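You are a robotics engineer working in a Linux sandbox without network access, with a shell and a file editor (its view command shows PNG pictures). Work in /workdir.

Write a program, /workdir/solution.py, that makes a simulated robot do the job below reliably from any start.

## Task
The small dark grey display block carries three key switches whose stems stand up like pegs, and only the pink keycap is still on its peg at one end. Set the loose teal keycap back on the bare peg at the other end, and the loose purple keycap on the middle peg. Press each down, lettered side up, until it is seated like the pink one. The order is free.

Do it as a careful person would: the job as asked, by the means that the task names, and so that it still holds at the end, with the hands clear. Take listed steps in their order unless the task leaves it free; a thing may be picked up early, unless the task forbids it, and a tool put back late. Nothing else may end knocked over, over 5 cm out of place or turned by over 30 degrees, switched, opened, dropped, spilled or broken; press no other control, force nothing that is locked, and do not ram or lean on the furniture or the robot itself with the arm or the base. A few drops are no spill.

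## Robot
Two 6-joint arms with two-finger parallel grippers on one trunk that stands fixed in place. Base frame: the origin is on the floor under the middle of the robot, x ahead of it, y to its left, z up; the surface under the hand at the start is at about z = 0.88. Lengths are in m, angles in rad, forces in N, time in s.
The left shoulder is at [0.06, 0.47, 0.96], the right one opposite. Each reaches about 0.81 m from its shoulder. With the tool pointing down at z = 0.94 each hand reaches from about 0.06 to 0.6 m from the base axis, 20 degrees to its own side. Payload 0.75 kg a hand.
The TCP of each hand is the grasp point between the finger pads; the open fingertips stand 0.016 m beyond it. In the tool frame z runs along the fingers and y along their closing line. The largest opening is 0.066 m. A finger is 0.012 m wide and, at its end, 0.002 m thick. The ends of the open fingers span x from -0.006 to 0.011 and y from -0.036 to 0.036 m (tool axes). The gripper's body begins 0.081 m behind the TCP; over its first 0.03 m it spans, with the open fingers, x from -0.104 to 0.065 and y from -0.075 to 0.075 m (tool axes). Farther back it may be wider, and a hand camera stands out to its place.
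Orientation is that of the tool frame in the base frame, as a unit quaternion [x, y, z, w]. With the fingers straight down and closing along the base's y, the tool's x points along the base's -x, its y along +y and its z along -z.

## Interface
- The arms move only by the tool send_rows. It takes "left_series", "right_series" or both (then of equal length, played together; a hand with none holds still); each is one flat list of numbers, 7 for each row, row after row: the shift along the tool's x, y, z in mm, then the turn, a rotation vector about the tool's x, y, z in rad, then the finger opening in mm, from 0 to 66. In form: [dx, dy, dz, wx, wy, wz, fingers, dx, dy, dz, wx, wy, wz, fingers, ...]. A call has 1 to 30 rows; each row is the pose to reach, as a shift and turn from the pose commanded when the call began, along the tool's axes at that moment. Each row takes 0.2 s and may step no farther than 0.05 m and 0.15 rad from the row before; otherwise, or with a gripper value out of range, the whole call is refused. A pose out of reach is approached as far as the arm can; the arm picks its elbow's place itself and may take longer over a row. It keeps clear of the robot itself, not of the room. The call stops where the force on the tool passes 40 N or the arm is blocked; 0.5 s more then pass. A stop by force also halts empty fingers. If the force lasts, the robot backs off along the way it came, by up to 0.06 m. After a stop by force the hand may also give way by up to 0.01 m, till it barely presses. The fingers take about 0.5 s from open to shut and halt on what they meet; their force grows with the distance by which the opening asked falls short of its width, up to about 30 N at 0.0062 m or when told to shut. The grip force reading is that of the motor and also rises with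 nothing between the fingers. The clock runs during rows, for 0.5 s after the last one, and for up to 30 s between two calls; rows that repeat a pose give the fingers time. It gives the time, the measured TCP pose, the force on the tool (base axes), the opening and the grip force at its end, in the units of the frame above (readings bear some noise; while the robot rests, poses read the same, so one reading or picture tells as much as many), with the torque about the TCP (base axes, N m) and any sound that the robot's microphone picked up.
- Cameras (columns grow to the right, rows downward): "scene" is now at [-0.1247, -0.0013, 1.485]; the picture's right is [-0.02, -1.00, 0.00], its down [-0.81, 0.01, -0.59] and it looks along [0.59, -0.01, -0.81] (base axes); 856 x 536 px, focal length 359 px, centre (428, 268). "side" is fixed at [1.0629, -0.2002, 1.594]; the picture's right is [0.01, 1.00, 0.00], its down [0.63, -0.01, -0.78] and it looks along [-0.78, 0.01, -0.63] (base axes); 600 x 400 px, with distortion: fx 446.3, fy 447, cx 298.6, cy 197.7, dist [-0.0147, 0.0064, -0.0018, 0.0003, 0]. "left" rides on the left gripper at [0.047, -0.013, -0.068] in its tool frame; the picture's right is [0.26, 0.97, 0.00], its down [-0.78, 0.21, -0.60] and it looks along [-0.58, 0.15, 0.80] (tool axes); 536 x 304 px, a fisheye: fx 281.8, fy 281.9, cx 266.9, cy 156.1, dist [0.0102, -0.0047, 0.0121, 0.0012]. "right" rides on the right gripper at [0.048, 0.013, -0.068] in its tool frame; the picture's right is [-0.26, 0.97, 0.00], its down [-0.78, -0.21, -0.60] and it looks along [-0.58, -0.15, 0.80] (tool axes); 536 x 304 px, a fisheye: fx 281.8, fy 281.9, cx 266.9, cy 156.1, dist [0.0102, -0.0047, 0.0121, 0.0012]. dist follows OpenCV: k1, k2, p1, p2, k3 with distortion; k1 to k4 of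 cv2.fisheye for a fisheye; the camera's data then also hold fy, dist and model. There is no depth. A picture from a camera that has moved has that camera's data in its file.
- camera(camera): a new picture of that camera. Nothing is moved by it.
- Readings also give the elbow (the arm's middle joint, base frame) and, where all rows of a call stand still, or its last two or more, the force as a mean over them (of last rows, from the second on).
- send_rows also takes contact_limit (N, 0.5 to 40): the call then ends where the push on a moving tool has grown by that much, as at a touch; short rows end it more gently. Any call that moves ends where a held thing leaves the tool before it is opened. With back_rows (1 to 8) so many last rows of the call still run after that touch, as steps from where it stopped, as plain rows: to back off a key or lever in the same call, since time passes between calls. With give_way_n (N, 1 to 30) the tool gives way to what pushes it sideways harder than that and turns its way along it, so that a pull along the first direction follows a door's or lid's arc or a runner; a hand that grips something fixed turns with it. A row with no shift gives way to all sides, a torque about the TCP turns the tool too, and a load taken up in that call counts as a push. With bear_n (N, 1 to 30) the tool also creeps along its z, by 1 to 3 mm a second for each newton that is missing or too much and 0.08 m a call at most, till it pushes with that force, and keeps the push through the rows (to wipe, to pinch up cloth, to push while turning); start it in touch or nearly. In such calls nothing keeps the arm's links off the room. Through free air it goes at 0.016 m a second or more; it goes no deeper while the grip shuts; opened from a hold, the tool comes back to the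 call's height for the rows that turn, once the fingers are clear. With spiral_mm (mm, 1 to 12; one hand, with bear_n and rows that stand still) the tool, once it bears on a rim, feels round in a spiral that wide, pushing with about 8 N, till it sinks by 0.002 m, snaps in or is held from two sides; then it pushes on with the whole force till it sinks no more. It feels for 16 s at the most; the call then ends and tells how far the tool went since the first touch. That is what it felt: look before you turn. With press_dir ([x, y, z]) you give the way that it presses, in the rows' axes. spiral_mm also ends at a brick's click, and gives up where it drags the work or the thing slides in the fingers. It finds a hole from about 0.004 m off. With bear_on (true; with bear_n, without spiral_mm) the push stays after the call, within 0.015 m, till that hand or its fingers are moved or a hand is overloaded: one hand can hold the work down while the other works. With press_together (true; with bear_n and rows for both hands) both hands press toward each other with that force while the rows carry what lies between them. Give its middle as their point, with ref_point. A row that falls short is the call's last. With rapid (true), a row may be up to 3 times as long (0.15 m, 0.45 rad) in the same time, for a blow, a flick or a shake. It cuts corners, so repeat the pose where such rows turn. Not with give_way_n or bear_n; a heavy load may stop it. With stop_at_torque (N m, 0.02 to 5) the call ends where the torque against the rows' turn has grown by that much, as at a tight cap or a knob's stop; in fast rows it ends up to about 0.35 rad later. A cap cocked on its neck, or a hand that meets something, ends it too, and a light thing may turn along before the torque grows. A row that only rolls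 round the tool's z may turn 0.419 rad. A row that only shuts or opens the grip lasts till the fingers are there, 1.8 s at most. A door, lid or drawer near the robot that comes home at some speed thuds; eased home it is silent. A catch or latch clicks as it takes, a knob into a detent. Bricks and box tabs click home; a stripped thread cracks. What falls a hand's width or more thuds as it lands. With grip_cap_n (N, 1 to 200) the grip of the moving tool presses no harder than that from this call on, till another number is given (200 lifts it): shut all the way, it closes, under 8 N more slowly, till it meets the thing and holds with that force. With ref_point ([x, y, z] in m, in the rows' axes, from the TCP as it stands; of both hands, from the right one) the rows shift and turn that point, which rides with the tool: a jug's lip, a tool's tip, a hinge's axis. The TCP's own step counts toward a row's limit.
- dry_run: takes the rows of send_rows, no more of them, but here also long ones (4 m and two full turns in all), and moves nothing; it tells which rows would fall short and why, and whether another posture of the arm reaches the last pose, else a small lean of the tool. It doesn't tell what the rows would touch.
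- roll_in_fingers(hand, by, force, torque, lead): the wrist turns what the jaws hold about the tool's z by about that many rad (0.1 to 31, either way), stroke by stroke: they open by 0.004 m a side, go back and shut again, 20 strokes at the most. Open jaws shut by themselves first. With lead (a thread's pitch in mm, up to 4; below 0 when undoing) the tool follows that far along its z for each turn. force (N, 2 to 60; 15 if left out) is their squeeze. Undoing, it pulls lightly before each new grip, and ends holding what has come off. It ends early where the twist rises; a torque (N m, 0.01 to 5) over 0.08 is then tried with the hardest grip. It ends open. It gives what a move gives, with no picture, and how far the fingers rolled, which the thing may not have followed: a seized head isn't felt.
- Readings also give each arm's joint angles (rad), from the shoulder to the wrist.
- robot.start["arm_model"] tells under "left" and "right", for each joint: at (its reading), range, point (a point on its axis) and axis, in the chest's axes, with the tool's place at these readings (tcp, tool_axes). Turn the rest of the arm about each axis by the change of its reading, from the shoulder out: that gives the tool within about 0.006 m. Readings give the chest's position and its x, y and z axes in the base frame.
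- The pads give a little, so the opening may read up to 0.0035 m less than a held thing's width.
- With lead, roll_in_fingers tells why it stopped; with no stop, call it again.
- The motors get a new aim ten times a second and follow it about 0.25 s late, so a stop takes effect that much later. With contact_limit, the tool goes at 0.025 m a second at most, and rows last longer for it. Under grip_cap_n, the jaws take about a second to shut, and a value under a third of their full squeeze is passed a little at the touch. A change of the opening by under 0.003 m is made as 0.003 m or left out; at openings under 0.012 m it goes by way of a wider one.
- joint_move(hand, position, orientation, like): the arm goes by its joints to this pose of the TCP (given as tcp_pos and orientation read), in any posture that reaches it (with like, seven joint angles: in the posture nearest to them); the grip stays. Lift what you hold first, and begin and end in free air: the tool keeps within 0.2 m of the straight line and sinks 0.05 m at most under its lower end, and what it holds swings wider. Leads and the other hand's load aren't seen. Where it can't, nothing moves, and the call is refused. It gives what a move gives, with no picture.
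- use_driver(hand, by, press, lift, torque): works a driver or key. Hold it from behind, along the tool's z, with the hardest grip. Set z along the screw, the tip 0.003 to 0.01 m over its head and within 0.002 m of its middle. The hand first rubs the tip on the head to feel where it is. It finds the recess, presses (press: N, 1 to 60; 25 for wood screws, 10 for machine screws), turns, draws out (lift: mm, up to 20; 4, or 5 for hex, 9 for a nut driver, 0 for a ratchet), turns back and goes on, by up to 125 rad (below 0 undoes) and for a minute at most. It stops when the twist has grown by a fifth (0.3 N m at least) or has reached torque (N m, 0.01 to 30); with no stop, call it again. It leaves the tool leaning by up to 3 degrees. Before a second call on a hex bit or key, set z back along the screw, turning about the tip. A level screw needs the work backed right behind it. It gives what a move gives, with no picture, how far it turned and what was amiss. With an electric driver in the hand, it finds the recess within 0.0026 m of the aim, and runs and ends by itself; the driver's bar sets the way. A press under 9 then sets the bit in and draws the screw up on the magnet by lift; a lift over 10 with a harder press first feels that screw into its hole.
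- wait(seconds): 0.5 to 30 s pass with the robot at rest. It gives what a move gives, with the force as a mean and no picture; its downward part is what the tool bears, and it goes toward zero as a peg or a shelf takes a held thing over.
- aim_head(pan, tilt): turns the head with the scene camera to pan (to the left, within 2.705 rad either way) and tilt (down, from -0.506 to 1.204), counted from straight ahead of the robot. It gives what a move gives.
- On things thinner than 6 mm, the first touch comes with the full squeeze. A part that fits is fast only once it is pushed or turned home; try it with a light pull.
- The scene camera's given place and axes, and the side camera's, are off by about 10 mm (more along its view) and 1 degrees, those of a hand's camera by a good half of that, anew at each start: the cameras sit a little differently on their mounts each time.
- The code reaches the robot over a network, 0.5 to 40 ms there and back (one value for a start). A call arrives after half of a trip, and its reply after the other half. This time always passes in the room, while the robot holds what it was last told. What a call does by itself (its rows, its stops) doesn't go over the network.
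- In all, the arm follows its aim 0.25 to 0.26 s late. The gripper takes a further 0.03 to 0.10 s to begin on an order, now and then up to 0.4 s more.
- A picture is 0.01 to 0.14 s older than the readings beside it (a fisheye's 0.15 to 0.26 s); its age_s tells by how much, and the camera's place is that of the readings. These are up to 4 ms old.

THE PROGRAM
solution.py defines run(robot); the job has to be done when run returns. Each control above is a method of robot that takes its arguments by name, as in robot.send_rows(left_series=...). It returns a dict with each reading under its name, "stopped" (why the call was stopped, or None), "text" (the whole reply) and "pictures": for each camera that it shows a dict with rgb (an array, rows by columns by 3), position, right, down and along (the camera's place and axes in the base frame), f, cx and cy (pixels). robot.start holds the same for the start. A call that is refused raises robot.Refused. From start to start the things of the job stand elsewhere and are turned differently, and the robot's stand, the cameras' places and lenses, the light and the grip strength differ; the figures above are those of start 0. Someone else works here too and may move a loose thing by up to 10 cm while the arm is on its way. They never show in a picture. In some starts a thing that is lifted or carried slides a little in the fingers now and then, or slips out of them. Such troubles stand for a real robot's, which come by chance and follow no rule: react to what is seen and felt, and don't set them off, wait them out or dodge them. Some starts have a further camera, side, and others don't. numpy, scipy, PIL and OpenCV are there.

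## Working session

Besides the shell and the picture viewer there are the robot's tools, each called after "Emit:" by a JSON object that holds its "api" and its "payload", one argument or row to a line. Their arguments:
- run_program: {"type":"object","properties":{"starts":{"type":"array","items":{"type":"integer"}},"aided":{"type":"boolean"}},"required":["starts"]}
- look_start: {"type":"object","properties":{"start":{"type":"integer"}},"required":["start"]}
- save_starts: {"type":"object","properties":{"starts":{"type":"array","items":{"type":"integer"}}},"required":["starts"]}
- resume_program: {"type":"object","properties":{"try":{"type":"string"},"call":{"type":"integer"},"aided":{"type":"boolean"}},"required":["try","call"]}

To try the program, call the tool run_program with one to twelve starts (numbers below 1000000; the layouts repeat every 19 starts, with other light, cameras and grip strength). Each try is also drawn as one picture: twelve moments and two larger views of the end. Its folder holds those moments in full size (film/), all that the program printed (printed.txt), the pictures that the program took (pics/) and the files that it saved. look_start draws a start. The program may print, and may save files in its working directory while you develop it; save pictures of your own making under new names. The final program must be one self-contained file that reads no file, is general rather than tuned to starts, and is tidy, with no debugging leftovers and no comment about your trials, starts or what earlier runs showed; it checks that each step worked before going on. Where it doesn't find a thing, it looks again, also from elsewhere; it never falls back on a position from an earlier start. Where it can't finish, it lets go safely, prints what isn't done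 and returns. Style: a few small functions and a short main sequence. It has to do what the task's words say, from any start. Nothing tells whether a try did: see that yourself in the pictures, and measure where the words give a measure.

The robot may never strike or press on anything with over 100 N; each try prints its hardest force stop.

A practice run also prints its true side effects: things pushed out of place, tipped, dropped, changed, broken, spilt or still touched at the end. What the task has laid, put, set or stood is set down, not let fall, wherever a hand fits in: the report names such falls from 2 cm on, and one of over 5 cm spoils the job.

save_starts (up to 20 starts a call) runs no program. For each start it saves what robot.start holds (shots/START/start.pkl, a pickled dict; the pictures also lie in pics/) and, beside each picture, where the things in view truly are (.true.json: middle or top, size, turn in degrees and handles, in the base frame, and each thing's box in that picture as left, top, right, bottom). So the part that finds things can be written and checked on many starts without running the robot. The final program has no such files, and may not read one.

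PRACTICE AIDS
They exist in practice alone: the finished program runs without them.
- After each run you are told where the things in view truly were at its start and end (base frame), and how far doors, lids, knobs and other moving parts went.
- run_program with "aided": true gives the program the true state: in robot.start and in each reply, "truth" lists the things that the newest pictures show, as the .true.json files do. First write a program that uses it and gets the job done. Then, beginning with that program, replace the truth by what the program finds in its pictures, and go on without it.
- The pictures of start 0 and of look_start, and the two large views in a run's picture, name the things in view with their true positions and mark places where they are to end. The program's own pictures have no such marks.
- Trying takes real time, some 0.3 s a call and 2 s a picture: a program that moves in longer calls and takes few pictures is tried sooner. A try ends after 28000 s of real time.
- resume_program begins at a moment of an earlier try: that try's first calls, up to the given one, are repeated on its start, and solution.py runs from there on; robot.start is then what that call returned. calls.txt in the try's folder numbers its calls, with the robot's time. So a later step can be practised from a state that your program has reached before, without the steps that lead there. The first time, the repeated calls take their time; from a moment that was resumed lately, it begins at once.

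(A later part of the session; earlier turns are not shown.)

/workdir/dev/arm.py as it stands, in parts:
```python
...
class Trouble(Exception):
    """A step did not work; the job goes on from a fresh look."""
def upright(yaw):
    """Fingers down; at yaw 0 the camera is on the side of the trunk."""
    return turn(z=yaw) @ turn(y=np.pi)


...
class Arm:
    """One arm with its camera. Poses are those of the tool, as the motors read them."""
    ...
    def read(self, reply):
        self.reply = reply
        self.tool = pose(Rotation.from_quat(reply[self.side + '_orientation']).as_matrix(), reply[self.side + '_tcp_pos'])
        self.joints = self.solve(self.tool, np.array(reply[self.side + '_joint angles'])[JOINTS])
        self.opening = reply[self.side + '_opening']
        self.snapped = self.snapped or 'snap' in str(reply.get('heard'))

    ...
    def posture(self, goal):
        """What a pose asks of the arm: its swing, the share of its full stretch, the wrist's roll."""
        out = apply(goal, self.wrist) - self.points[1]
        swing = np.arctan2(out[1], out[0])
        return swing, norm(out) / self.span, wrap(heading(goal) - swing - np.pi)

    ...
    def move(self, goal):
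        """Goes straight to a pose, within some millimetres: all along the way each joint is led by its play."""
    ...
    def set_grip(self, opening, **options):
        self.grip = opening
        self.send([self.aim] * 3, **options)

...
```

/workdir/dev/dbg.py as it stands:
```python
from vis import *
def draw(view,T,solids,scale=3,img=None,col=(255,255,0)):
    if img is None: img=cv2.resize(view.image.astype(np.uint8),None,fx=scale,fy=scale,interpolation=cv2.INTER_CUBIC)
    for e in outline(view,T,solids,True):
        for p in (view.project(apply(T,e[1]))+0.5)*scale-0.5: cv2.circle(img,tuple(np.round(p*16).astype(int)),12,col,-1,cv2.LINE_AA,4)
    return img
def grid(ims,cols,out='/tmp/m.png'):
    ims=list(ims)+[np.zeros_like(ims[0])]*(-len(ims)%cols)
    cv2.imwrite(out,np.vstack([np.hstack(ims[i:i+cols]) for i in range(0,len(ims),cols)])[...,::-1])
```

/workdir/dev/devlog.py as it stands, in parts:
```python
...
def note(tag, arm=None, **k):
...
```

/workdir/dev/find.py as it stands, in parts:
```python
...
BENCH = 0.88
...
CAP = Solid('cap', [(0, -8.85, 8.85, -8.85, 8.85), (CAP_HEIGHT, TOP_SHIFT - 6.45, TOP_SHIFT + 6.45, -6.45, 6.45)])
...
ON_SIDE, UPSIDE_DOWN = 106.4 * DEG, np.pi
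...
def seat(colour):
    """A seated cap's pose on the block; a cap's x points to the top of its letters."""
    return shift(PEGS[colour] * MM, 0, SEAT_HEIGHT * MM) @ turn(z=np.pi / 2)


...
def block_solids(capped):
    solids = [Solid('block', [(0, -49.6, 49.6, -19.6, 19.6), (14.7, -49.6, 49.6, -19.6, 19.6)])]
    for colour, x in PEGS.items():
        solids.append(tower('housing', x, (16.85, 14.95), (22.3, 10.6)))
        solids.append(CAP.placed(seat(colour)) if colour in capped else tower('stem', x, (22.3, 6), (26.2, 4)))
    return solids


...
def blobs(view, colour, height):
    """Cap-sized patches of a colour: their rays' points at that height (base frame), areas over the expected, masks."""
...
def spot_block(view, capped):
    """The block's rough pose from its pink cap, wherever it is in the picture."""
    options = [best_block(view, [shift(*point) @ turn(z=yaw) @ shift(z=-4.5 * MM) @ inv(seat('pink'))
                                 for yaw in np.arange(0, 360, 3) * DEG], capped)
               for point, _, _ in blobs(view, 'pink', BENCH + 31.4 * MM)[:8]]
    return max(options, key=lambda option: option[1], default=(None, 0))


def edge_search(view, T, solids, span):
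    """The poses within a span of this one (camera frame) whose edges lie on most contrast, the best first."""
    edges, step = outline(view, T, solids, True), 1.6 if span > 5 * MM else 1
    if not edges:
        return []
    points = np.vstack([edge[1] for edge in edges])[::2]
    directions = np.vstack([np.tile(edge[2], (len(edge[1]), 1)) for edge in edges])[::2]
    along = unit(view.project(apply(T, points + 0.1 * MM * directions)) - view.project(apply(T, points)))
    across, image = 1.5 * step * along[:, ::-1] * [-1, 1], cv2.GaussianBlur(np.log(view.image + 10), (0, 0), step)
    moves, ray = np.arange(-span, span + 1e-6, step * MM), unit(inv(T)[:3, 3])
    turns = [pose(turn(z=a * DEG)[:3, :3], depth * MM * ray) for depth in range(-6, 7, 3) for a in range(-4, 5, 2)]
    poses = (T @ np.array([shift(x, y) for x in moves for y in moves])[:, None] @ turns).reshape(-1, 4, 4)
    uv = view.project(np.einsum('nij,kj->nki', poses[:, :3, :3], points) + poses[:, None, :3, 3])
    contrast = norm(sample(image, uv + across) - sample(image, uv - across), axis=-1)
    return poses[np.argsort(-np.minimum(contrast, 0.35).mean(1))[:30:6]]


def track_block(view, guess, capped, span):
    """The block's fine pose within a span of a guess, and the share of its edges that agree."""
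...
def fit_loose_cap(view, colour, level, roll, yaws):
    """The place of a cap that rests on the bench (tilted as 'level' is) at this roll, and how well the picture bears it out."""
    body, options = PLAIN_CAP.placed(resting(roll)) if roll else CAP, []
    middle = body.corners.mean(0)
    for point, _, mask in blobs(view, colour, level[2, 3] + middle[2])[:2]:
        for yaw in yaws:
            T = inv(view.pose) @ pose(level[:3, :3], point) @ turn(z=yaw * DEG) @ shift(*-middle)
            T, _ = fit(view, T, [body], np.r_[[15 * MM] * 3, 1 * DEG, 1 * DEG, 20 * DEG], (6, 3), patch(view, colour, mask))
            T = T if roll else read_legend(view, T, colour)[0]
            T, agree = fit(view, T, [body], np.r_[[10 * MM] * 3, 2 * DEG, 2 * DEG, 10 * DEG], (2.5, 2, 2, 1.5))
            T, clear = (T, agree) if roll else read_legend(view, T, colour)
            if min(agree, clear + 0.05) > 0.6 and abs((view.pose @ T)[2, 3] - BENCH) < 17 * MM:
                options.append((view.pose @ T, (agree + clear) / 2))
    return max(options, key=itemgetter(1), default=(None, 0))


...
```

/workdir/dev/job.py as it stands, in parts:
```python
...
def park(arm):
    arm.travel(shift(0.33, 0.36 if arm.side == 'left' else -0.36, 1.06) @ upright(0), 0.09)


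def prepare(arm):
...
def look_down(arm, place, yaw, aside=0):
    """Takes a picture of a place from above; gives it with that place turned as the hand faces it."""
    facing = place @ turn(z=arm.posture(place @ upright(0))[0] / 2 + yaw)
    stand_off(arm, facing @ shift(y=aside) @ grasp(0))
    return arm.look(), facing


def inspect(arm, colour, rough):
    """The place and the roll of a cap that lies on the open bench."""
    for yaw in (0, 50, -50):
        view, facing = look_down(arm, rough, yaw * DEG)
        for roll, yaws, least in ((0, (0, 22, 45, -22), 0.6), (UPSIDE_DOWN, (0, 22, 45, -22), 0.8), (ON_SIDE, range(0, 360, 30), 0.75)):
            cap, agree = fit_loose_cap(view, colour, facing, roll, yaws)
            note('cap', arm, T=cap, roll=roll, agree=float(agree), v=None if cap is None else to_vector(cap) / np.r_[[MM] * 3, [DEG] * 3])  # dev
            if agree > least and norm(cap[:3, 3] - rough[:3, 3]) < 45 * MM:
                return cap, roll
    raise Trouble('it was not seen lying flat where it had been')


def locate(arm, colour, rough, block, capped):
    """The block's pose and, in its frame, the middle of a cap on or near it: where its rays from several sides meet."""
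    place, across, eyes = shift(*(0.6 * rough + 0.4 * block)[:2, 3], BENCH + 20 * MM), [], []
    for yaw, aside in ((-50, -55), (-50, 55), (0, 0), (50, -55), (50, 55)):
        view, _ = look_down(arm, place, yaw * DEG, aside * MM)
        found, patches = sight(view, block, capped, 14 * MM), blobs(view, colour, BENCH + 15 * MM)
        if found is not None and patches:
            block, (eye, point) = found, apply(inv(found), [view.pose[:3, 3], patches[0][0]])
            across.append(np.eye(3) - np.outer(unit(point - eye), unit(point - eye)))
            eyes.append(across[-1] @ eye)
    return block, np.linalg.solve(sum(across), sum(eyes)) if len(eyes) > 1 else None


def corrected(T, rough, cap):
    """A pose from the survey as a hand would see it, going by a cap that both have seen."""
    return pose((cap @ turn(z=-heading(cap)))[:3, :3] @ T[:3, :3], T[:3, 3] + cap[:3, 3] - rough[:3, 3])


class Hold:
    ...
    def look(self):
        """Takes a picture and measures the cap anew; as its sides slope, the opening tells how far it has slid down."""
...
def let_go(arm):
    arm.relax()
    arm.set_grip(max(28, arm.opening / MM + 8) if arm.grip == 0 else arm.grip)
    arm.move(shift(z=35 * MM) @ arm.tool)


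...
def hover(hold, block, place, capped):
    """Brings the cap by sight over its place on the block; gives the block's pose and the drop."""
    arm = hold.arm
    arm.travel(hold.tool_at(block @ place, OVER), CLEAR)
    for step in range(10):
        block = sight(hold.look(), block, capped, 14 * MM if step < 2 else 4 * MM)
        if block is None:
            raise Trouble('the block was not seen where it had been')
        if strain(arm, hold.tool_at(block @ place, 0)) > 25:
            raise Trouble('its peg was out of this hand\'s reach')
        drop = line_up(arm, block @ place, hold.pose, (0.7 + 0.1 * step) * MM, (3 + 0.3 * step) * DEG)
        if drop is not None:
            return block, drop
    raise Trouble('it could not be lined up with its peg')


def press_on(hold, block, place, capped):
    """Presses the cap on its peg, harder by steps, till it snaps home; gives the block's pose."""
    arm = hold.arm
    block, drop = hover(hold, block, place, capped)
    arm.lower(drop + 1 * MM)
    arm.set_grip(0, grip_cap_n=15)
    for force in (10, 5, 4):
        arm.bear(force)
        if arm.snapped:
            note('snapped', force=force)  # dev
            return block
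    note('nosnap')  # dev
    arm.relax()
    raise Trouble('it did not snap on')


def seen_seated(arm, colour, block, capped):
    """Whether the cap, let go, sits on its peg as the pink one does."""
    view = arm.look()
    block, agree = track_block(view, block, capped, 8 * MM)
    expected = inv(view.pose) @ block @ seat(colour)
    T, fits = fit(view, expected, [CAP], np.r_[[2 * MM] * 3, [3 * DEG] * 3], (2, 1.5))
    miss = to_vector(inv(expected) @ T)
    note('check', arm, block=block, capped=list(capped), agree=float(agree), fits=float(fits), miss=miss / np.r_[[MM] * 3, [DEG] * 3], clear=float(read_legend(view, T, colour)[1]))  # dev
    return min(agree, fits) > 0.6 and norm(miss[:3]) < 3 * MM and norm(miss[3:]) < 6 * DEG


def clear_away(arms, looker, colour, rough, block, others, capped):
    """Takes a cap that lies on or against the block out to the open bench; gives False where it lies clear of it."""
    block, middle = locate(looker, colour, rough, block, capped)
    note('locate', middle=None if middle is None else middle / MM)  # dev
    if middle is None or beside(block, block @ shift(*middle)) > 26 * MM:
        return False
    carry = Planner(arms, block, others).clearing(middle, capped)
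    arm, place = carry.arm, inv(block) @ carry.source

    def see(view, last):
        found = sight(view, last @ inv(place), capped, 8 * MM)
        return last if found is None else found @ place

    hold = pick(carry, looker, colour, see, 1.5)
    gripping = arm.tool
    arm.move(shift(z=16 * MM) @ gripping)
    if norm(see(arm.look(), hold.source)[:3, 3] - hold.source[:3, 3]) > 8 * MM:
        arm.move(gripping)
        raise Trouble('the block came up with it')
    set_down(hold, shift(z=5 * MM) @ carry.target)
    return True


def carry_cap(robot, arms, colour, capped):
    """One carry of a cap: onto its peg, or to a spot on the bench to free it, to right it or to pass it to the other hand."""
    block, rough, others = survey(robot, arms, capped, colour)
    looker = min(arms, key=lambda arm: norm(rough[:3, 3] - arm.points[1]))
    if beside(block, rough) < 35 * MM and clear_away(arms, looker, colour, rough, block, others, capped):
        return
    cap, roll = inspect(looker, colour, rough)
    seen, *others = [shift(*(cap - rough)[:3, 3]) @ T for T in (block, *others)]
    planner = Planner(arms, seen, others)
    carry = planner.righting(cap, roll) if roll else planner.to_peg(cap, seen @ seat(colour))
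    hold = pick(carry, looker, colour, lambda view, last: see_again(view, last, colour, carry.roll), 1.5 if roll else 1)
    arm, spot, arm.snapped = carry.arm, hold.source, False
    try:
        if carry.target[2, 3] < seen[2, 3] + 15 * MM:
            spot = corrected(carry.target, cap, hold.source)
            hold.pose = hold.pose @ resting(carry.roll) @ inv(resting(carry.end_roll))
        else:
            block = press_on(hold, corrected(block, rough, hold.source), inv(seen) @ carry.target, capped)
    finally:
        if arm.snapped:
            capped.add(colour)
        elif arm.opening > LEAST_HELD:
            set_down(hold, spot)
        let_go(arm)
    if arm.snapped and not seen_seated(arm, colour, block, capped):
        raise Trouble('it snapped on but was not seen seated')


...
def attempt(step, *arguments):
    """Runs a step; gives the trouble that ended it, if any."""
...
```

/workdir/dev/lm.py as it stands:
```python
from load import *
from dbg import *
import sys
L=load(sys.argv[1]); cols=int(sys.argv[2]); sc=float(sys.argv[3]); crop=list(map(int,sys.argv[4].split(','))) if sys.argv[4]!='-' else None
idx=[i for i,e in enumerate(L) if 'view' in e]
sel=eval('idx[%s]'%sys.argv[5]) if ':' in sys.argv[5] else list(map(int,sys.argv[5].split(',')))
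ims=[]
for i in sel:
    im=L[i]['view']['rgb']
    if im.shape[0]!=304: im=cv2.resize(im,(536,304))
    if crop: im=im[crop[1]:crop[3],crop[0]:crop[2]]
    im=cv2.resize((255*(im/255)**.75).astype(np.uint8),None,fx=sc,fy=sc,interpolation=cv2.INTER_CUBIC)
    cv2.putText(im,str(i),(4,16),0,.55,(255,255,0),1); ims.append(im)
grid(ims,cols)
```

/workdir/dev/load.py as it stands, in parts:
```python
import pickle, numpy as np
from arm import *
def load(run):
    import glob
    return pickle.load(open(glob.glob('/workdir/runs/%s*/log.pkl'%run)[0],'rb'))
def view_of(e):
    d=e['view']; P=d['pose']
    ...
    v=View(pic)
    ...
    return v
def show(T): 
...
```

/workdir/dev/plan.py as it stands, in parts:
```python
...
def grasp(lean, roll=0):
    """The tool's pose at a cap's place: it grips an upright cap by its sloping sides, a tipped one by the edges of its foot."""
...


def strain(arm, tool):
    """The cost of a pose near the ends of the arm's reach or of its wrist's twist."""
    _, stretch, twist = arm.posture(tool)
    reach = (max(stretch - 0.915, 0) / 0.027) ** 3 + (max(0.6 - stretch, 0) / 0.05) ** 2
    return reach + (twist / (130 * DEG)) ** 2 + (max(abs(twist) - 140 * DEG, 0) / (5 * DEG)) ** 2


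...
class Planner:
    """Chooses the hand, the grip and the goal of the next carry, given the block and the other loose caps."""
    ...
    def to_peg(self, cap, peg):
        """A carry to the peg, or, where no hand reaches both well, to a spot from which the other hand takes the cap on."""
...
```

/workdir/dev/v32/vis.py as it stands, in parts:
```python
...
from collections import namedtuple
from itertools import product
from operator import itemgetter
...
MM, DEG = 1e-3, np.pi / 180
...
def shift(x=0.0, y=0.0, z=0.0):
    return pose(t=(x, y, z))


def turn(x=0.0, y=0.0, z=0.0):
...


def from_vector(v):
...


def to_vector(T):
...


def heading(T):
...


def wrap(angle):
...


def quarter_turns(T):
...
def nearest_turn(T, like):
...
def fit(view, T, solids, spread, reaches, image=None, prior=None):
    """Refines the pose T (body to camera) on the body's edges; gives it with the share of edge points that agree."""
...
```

```bash
cd /workdir/dev; python3 lm.py 033_start38 3 1 - 99,128,175,203,120,249; cp /tmp/m.png /tmp/m1.png; python3 lm.py 033_start42 3 1 - 401,408,416; python3 -c "
import cv2,numpy as np
cv2.imwrite('/tmp/m.png',np.vstack([cv2.imread('/tmp/m1.png'),cv2.imread('/tmp/m.png')]))"
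```

```text
(no output)
```

View /tmp/m.png

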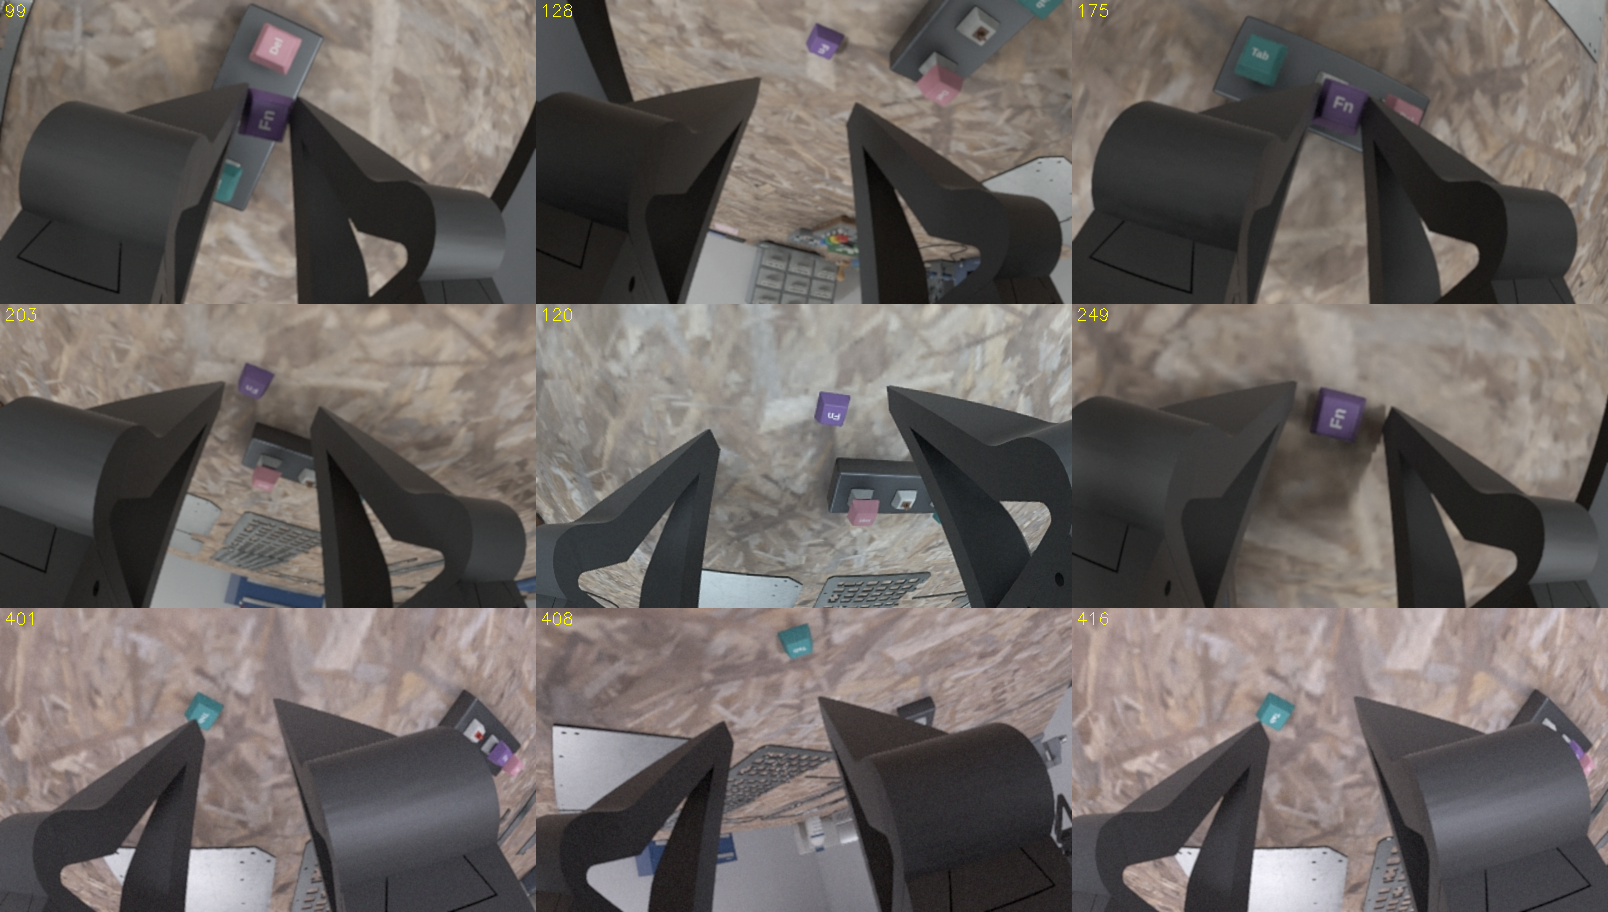

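```bash
cd /workdir/dev; cat > t43.py <<'E'
from load import *
from dbg import *
from job import *
import sys,time
L=load('033_start38')
print([ (i,e['tag']) for i,e in enumerate(L) if 130<i<180 and e['tag'] not in('send','settle')])
sv=L[135]; block=from_vector(sv['block']); rough=shift(*sv['caps']['purple'],BENCH)
src=L[169]['T']; src=nearest_turn(src,src)
guess=corrected(block,rough,src); print('guess',show(guess))
v=view_of(L[175]); v.blockers.append((inv(L[175]['mount'])@L[176]['held'],CAP))
capped={'pink','teal'}
for dz in (-12,-8,-4,0,4,8,12):
    g=shift(z=dz*MM)@guess
    t=time.time(); f,a=track_block(v,g,capped,14*MM); print(dz,show(f),round(a,2),round(time.time()-t,1))
print(spot_block(v,capped))
grid([draw(v,inv(v.pose)@guess,block_solids(capped),2)],1)
E
python3 t43.py; cat > t44.py <<'E'
from load import *
from job import *
import pickle,glob
class R: pass
r=R(); r.start=pickle.load(open(glob.glob('/workdir/shots/0/start.pkl')[0],'rb'))
arms=[Arm(r,'left'),Arm(r,'right')]
block=shift(.481,.041,BENCH)@turn(z=-86*DEG)
for colour in ('purple','teal'):
  for arm in arms:
    for T in quarter_turns(block@seat(colour)):
        print(colour,arm.side,'%4.0f'%(heading(T)/DEG),' '.join('%d:%.3f/%.0f'%(l,arm.posture(T@grasp(l*DEG))[1],arm.posture(T@grasp(l*DEG))[2]/DEG) for l in (-32,-28,-20,-12,0,12,20,28,36)))
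E
python3 t44.py
```

```text
[(135, 'survey'), (137, 'look'), (138, 'cap'), (139, 'plan'), (145, 'look'), (146, 'cap'), (147, 'aside'), (152, 'look'), (153, 'cap'), (154, 'aside'), (157, 'look'), (158, 'cap'), (159, 'aside'), (167, 'sunk'), (168, 'look'), (169, 'cap'), (170, 'aside'), (175, 'look'), (176, 'held'), (177, 'sight')]
guess [485.61  34.76 886.19] [  8.15  -0.45 -80.63]
-12 [472.41  40.86 878.61] [  8.43  -0.09 -78.77] 0.17 1.5
-8 [475.62  42.21 879.41] [  8.3    0.46 -88.44] 0.27 1.4
-4 [489.08  34.69 882.35] [  2.76  -0.59 -86.1 ] 0.34 1.6
0 [491.11  38.84 889.92] [  8.17   0.32 -89.65] 0.87 1.0
4 [491.12  38.84 889.92] [  8.2    0.31 -89.65] 0.88 0.8
8 [491.11  38.83 889.92] [  8.16   0.3  -89.66] 0.88 0.9
12 [492.72  38.11 892.15] [  6.24   0.3  -84.82] 0.33 1.0
(array([[ 0.05233596,  0.99862953, -0.        ,  0.49403056],
       [-0.99862953,  0.05233596,  0.        ,  0.03432188],
       [-0.        ,  0.        ,  1.        ,  0.87985   ],
       [ 0.        ,  0.        ,  0.        ,  1.        ]]), np.float32(0.6376339))
purple left    4 -32:1.145/42 -28:1.132/43 -20:1.104/45 -12:1.077/46 0:1.034/49 12:0.990/52 20:0.961/55 28:0.931/57 36:0.903/59
purple left   94 -32:0.884/131 -28:0.901/132 -20:0.936/134 -12:0.971/136 0:1.023/139 12:1.074/142 20:1.106/143 28:1.139/145 36:1.168/146
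purple left -176 -32:0.908/-121 -28:0.922/-122 -20:0.951/-125 -12:0.980/-127 0:1.024/-130 12:1.067/-133 20:1.095/-135 28:1.124/-137 36:1.150/-138
purple left  -86 -32:1.163/-34 -28:1.148/-35 -20:1.117/-36 -12:1.085/-38 0:1.035/-40 12:0.983/-43 20:0.948/-45 28:0.912/-47 36:0.878/-49
purple right    4 -32:1.250/-40 -28:1.236/-41 -20:1.207/-42 -12:1.178/-44 0:1.132/-46 12:1.084/-49 20:1.053/-51 28:1.021/-53 36:0.991/-55
purple right   94 -32:1.256/37 -28:1.241/38 -20:1.211/39 -12:1.180/41 0:1.132/43 12:1.082/46 20:1.049/48 28:1.015/50 36:0.983/52
purple right -176 -32:0.996/125 -28:1.011/126 -20:1.043/128 -12:1.074/130 0:1.121/133 12:1.167/136 20:1.197/137 28:1.227/139 36:1.255/140
purple right  -86 -32:0.989/-129 -28:1.005/-130 -20:1.038/-132 -12:1.071/-134 0:1.121/-136 12:1.170/-139 20:1.201/-140 28:1.232/-142 36:1.261/-143
teal left    4 -32:1.111/40 -28:1.097/41 -20:1.069/42 -12:1.041/44 0:0.996/47 12:0.950/50 20:0.920/53 28:0.889/55 36:0.859/58
teal left   94 -32:0.851/129 -28:0.868/130 -20:0.902/132 -12:0.935/134 0:0.985/137 12:1.034/140 20:1.066/142 28:1.097/143 36:1.126/144
teal left -176 -32:0.864/-123 -28:0.879/-124 -20:0.910/-127 -12:0.940/-129 0:0.986/-132 12:1.031/-135 20:1.060/-137 28:1.089/-139 36:1.116/-140
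teal left  -86 -32:1.121/-36 -28:1.106/-37 -20:1.076/-38 -12:1.045/-40 0:0.996/-42 12:0.946/-45 20:0.913/-47 28:0.878/-50 36:0.846/-52
teal right    4 -32:1.284/-42 -28:1.271/-43 -20:1.242/-44 -12:1.214/-46 0:1.169/-48 12:1.124/-51 20:1.094/-53 28:1.063/-55 36:1.034/-57
teal right   94 -32:1.298/36 -28:1.283/37 -20:1.251/38 -12:1.220/39 0:1.170/41 12:1.118/44 20:1.084/46 28:1.049/47 36:1.016/49
teal right -176 -32:1.039/124 -28:1.053/125 -20:1.084/127 -12:1.113/129 0:1.159/131 12:1.204/134 20:1.233/135 28:1.262/137 36:1.289/138
teal right  -86 -32:1.022/-131 -28:1.038/-132 -20:1.073/-134 -12:1.107/-136 0:1.158/-138 12:1.209/-140 20:1.241/-142 28:1.273/-143 36:1.303/-144
```

View /tmp/m.png

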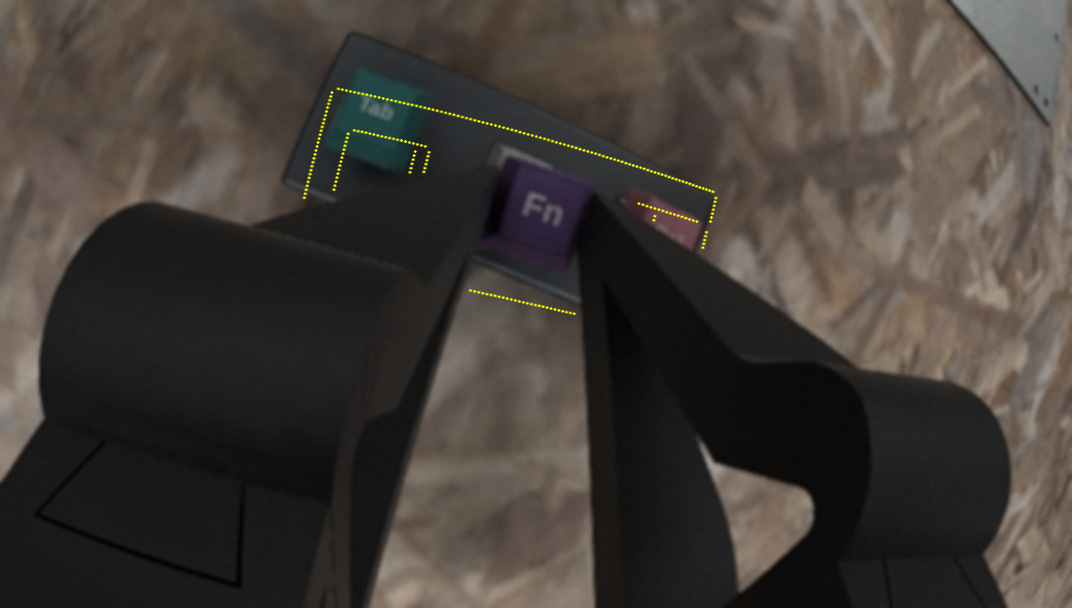

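```bash
cd /workdir/dev; cat >> t44.py <<'E'
print()
L=load('033_start38')
for i,h in ((101,100),(258,257+1),):
    pass
for i,e in enumerate(L):
    if e['tag']=='sight' and i>60:
        held=L[i-1]['held']; b=e['block']
        for T in quarter_turns(b@seat('purple')):
            p=arms[0].posture(T@inv(held))
            if p[1]<1.01 and abs(wrap(heading(T@inv(held))-heading(L[i-1]['tool'])))<.6: print(i,show(b),'stretch %.3f twist %.0f strain %.1f'%(p[1],p[2]/DEG,strain(arms[0],T@inv(held))))
    if e['tag']=='plan': print(i,e['lean'],e['yaws'],e['to'])
print(np.round(np.array(r.start['arm_model']['left']['range']),2))
E
python3 t44.py | tail -22
```

```text
teal right    4 -32:1.284/-42 -28:1.271/-43 -20:1.242/-44 -12:1.214/-46 0:1.169/-48 12:1.124/-51 20:1.094/-53 28:1.063/-55 36:1.034/-57
teal right   94 -32:1.298/36 -28:1.283/37 -20:1.251/38 -12:1.220/39 0:1.170/41 12:1.118/44 20:1.084/46 28:1.049/47 36:1.016/49
teal right -176 -32:1.039/124 -28:1.053/125 -20:1.084/127 -12:1.113/129 0:1.159/131 12:1.204/134 20:1.233/135 28:1.262/137 36:1.289/138
teal right  -86 -32:1.022/-131 -28:1.038/-132 -20:1.073/-134 -12:1.107/-136 0:1.158/-138 12:1.209/-140 20:1.241/-142 28:1.273/-143 36:1.303/-144

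10 12.0 [-4.41477728  6.        ] [479.90181678  80.42460092 906.95315796]
65 -19.999999999999996 [92.17323501 99.        ] [476.58175713  39.96574052 908.73177417]
101 [487.14  43.8  874.33] [  7.63   1.04 -90.45] stretch 0.998 twist 133 strain 30.1
122 24.000000000000014 [-88.35908963 -81.        ] [475.13172559  41.14501478 908.87022289]
139 -27.99999999999998 [-178.73976468 -171.        ] [475.68568482  41.0041155  908.45966684]
177 [492.83  41.24 863.61] [  1.26  -1.08 -89.33] stretch 0.897 twist -122 strain 0.9
197 27.999999999999996 [-0.16100177  9.        ] [475.19104231  40.49998987 909.18491268]
214 -19.999999999999996 [89.36505961 99.        ] [475.76186768  40.62930119 908.64694427]
259 [486.61  44.22 873.96] [  7.27   1.46 -90.55] stretch 0.972 twist 132 strain 10.4
267 [486.68  43.82 873.02] [  7.69   1.07 -90.08] stretch 0.971 twist 132 strain 9.7
[[-3.05  3.05]
 [-1.82  1.22]
 [ 0.    0.  ]
 [ 0.03  3.11]
 [-3.05  3.05]
 [-1.83  2.2 ]
 [-3.05  3.05]]
```

```bash
cd /workdir/dev; mkdir -p v33; cp vis.py find.py arm.py plan.py job.py v33/; python3 - <<'E'
def sub(f,a,b):
    s=open(f).read(); assert s.count(a)==1,(f,a,s.count(a)); open(f,'w').write(s.replace(a,b))
sub('find.py',"if min(agree, clear + 0.05) > 0.6 and abs(","if agree > 0.6 and abs(")
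sub('find.py',"for depth in range(-6, 7, 3) for a in range(-4, 5, 2)]","for depth in range(-6, 7, 3) for a in np.arange(-4, 4.1) * (2.5 if span > 5 * MM else 1)]")
sub('plan.py',"max(stretch - 0.915, 0)","max(stretch - 0.9, 0)")
E
cat > t45.py <<'E'
# upright score at inspect views, split by what the cap truly was judged to be
from load import *
from job import *
import glob,sys
up,tip=[],[]
for d in sorted(glob.glob('/workdir/runs/02[4-7]_*')+glob.glob('/workdir/runs/03[123]*')):
    try: L=pickle.load(open(d+'/log.pkl','rb'))
    except Exception: continue
    for i,e in enumerate(L):
        if e['tag']=='cap' and 'side' in e and e['T'] is not None and L[i+1]['tag']=='plan':
            if not e['roll'] and '033' not in d: continue
            j=max(k for k in range(i) if L[k]['tag']=='look')
            v=view_of(L[j]); T=e['T']
            colour=min(('teal','purple'),key=lambda c:min([norm(p[:2]-T[:2,3]) for p,_,_ in blobs(v,c,BENCH+5*MM)]+[1]))
            facing=shift(*T[:2,3],BENCH)@turn(z=heading(L[j]['tool'])+np.pi)
            s=round(float(fit_loose_cap(v,colour,facing,0,(0,22,45,-22))[1]),2)
            (tip if e['roll'] else up).append((s,d[14:],i) if e['roll'] and s>0 else (s,))
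print('upright',sorted(x[0] for x in up)); print('tipped',sorted(tip))
E
python3 t45.py
```

```text
upright [0.71, 0.75, 0.76, 0.77, 0.77, 0.78, 0.79, 0.79, 0.79, 0.8, 0.8, 0.81, 0.81, 0.81, 0.81, 0.83, 0.84, 0.84, 0.84, 0.85, 0.85, 0.85, 0.85, 0.85, 0.85, 0.86, 0.86, 0.86, 0.87, 0.87, 0.88, 0.88, 0.88, 0.89, 0.89, 0.9, 0.91, 0.91]
tipped [(0.0,), (0.0,), (0.0,), (0.0,), (0.0,), (0.0,), (0.0,), (0.0,), (0.0,), (0.0,), (0.0,), (0.0,), (0.0,), (0.0,), (0.0,), (0.0,), (0.0,), (0.0,), (0.0,), (0.41, '032_start7', 416), (0.43, '032_start2', 132), (0.44, '031_start2', 611), (0.44, '033_start32', 120), (0.46, '026_start3', 380), (0.46, '032_start0', 1189), (0.46, '032_start2', 183), (0.49, '032_start0', 1172), (0.49, '033_start42', 135), (0.49, '033_start42', 221), (0.5, '026_start3', 12), (0.5, '032_start8', 186), (0.51, '032_start8', 87), (0.57, '032_start8', 539), (0.68, '033_start42', 403)]
```

```bash
cd /workdir/dev; python3 - <<'E'
def sub(f,a,b):
    s=open(f).read(); assert s.count(a)==1,(f,a,s.count(a)); open(f,'w').write(s.replace(a,b))
s=open('job.py').read()
a=s.index('def inspect('); b=s.index('def locate(')
s=s[:a]+'''def how_it_lies(view, colour, facing):
    """The pose and the roll of a cap on the bench near this place, or twice None."""
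    for roll, yaws, least in ((0, (0, 22, 45, -22), 0.63), (UPSIDE_DOWN, (0, 22, 45, -22), 0.8), (ON_SIDE, range(0, 360, 30), 0.75)):
        cap, agree = fit_loose_cap(view, colour, facing, roll, yaws)
        note('cap', T=cap, roll=roll, agree=float(agree), v=None if cap is None else to_vector(cap) / np.r_[[MM] * 3, [DEG] * 3])  # dev
        if agree > least and norm(cap[:3, 3] - facing[:3, 3]) < 45 * MM:
            return cap, roll
    return None, None


def inspect(arm, colour, place):
    """The pose and the roll of a cap on the open bench; that it lies tipped is believed once two pictures show it."""
    believed = {0}
    for yaw in (0, 40, -40, 20):
        view, facing = look_down(arm, place, yaw * DEG)
        cap, roll = how_it_lies(view, colour, facing)
        if roll in believed:
            return cap, roll
        if cap is not None:
            believed, place = believed | {roll}, shift(*cap[:2, 3], BENCH)
    raise Trouble('it was not seen lying flat where it had been')


'''+s[b:]
open('job.py','w').write(s)
sub('job.py','''1.06) @ upright(0), 0.09)
''','''1.06) @ upright(0), 0.09)
    arm.set_grip(66)
''')
sub('job.py',"    arm.move(shift(z=35 * MM) @ arm.tool)\n","    attempt(arm.move, shift(z=35 * MM) @ arm.tool)\n")
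s=open('job.py').read()
a=s.index('def seen_seated('); b=s.index('def clear_away(')
s=s[:a]+'''def seen_seated(view, colour, block, capped):
    """Whether the picture shows the cap on its peg as the pink one sits on its own."""
    block, agree = track_block(view, block, capped, 14 * MM)
    expected = inv(view.pose) @ block @ seat(colour)
    T, fits = fit(view, expected, [CAP], np.r_[[2 * MM] * 3, [3 * DEG] * 3], (2, 1.5))
    miss = to_vector(inv(expected) @ T)
    note('check', block=block, capped=list(capped), agree=float(agree), fits=float(fits), miss=miss / np.r_[[MM] * 3, [DEG] * 3])  # dev
    return min(agree, fits) > 0.6 and norm(miss[:3]) < 3 * MM and norm(miss[3:]) < 6 * DEG


def check_seat(arm, colour, block, capped):
    """Looks at the cap that was let go, from where the hand is and, if that leaves doubt, from other sides."""
    peg = shift(*(block @ seat(colour))[:3, 3])
    pictures = chain([arm.look()], (look_down(arm, peg, yaw * DEG)[0] for yaw in (0, 40, -40)))
    if not any(seen_seated(view, colour, block, capped) for view in pictures):
        raise Trouble('it snapped on but was not seen seated')


'''+s[b:]
open('job.py','w').write(s)
sub('job.py','''    if arm.snapped and not seen_seated(arm, colour, block, capped):
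        raise Trouble('it snapped on but was not seen seated')
''','''    if arm.snapped:
        check_seat(arm, colour, block, capped)
''')
sub('vis.py',"from itertools import product","from itertools import chain, product")
E
cat > t46.py <<'E'
# planned carries on the 19 layouts, from the true places
from load import *
from job import *
import pickle,glob,json
class R: pass
for s in range(19):
    r=R(); r.start=pickle.load(open('/workdir/shots/%d/start.pkl'%s,'rb'))
    arms=[Arm(r,'left'),Arm(r,'right')]
    th={}
    for f in glob.glob('/workdir/shots/%d/pics/*.true.json'%s):
        d=json.load(open(f)); d=d if isinstance(d,list) else d.get('things',d)
        for t in d:
            th[(t['name'],tuple(np.round(t.get('middle',t.get('top')),3)))]=t
    b=[t for t in th.values() if 'display block' in t['name']][0]
    caps=sorted([t['middle'] for t in th.values() if t['name']=='keycap' and t['middle'][2]<.9],key=lambda p:-p[1])
    yaw=b.get('turn',b.get('turned',b.get('turn_deg')))
    if yaw is None: print(b); break
    block=shift(*b['middle'][:2],BENCH)@turn(z=yaw*DEG); out=[]
    for colour,p in zip(('teal','purple'),caps):
        c=Planner(arms,block,[]).to_peg(shift(*p[:2],BENCH),block@seat(colour))
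        out.append('%s c%.1f l%.0f s%.3f/%.3f %s'%(c.arm.side[0],c.cost,np.arcsin(c.grip[0,2])/DEG,c.arm.posture(c.source@c.grip)[1],c.arm.posture(c.target@c.grip)[1],'relay' if c.target[2,3]<.89 else ''))
    print(s,np.round(b['middle'][:2],3),round(yaw),' | '.join(out))
E
ls ../shots | tr '\n' ' '; python3 t46.py
```

```text
0 1 10 11 12 13 14 15 16 17 18 2 3 4 5 6 7 8 9 Traceback (most recent call last):
  File "/workdir/dev/t46.py", line 13, in <module>
    th[(t['name'],tuple(np.round(t.get('middle',t.get('top')),3)))]=t
                        ~~~~~~~~^^^^^^^^^^^^^^^^^^^^^^^^^^^^^^^^
    return _wrapfunc(a, 'round', decimals=decimals, out=out)
    return _wrapit(obj, method, *args, **kwds)
    result = getattr(arr, method)(*args, **kwds)
TypeError: unsupported operand type(s) for *: 'NoneType' and 'float'
```

```bash
cd /workdir/dev; head -c 500 $(ls ../shots/0/pics/*scene.true.json); sed -i "s/            th\[(t\['name'\],tuple(np.round(t.get('middle',t.get('top')),3)))\]=t/            if t.get('middle'): th[(t['name'],tuple(np.round(t['middle'],3)))]=t/" t46.py; python3 t46.py
```

```text
{"time_s": 0.0, "things": [{"name": "keycap display block", "centre": [0.481, 0.041, 0.893], "size": [0.1, 0.04, 0.026], "yaw": -86.0, "tilt": 0, "foot_top_z": [0.88, 0.906], "box": [382, 196, 426, 215]}, {"name": "index card", "centre": [0.43, -0.85, 0.88], "size": [0.127, 0.076, 0.0], "yaw": -86.0, "tilt": 0, "foot_top_z": [0.88, 0.88], "box": [752, 210, 824, 237]}, {"name": "keycap", "centre": [0.45, 0.2, 0.884], "size": [0.018, 0.018, 0.009], "yaw": -90.0, "tilt": 0, "foot_top_z": [0.88, 0.8Traceback (most recent call last):
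  File "/workdir/dev/t46.py", line 14, in <module>
    b=[t for t in th.values() if 'display block' in t['name']][0]
      ~~~~~~~~~~~~~~~~~~~~~~~~~~~~~~~~~~~~~~~~~~~~~~~~~~~~~~~~^^^
IndexError: list index out of range
```

```bash
cd /workdir/dev; sed -i "s/'middle'/'centre'/g; s/b.get('turn',.*/b['yaw']/" t46.py; python3 t46.py
```

```text
0 [0.481 0.041] -86 l c4.6 l20 s0.728/0.920  | l c11.3 l28 s0.916/0.912 
1 [0.319 0.061] -79 l c0.4 l0 s0.809/0.801  | r c5.9 l20 s0.793/0.927 
2 [0.308 0.07 ] -149 l c0.1 l0 s0.808/0.832  | r c6.3 l20 s0.793/0.930 
3 [ 0.312 -0.003] -163 l c0.8 l8 s0.776/0.900  | r c1.1 l4 s0.864/0.907 
4 [0.478 0.11 ] 67 l c2.7 l12 s0.846/0.910  | r c1.9 l12 s0.838/0.915 relay
5 [0.295 0.033] -64 l c0.6 l0 s0.865/0.813  | r c1.7 l12 s0.775/0.909 
6 [0.274 0.002] -33 l c0.9 l0 s0.809/0.856  | r c0.2 l0 s0.880/0.905 
7 [0.274 0.13 ] 83 l c1.0 l0 s0.758/0.751  | l c5.0 l-16 s0.909/0.787 
8 [0.281 0.079] 106 l c0.7 l0 s0.809/0.837  | r c0.2 l0 s0.880/0.872 relay
9 [0.431 0.024] -54 l c1.5 l8 s0.832/0.907  | r c7.2 l24 s0.730/0.929 
10 [0.256 0.084] -79 l c0.4 l0 s0.757/0.720  | l c3.9 l16 s0.922/0.685 
11 [0.299 0.012] -21 l c1.0 l0 s0.756/0.863  | r c1.1 l8 s0.917/0.891 
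12 [0.291 0.029] -154 l c0.1 l0 s0.809/0.876  | r c1.8 l8 s0.846/0.918 
13 [0.462 0.068] -58 l c1.1 l4 s0.793/0.913  | r c1.6 l12 s0.838/0.905 relay
14 [0.364 0.021] -38 l c0.8 l0 s0.865/0.895  | r c2.7 l16 s0.760/0.907 
15 [0.438 0.04 ] 176 l c8.0 l24 s0.774/0.933  | r c0.4 l4 s0.804/0.911 relay
16 [0.273 0.003] 178 l c0.3 l4 s0.792/0.900  | r c1.0 l0 s0.871/0.905 
17 [0.353 0.072] -88 l c0.3 l0 s0.758/0.824  | l c4.1 l16 s0.922/0.792 
18 [0.346 0.124] -69 l c0.4 l0 s0.758/0.745  | l c3.9 l16 s0.922/0.711 
```

```bash
cd /workdir/dev; sed -i 's/max(stretch - 0.9, 0)/max(stretch - 0.905, 0)/' plan.py; sed -i 's/place, 0)) > 25:/place, 0)) > 35:/' job.py; grep -n "0.905\|> 35" plan.py job.py; python3 t46.py | head -3; sed -i "s/m=re.search(r'agree: (\[\\\\d.\]+), fits: (\[\\\\d.\]+), miss: (\\\\\[.\*\\\\\])',l)/&/" res.py; sh b.sh dev
```

```text
plan.py:32:    reach = (max(stretch - 0.905, 0) / 0.027) ** 3 + (max(0.6 - stretch, 0) / 0.05) ** 2
job.py:231:        if strain(arm, hold.tool_at(block @ place, 0)) > 35:
0 [0.481 0.041] -86 l c4.1 l16 s0.747/0.935  | l c10.7 l24 s0.935/0.930 
1 [0.319 0.061] -79 l c0.4 l0 s0.809/0.801  | r c5.5 l20 s0.793/0.927 
2 [0.308 0.07 ] -149 l c0.1 l0 s0.808/0.832  | r c5.7 l20 s0.793/0.930 
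1198 solution.py
```

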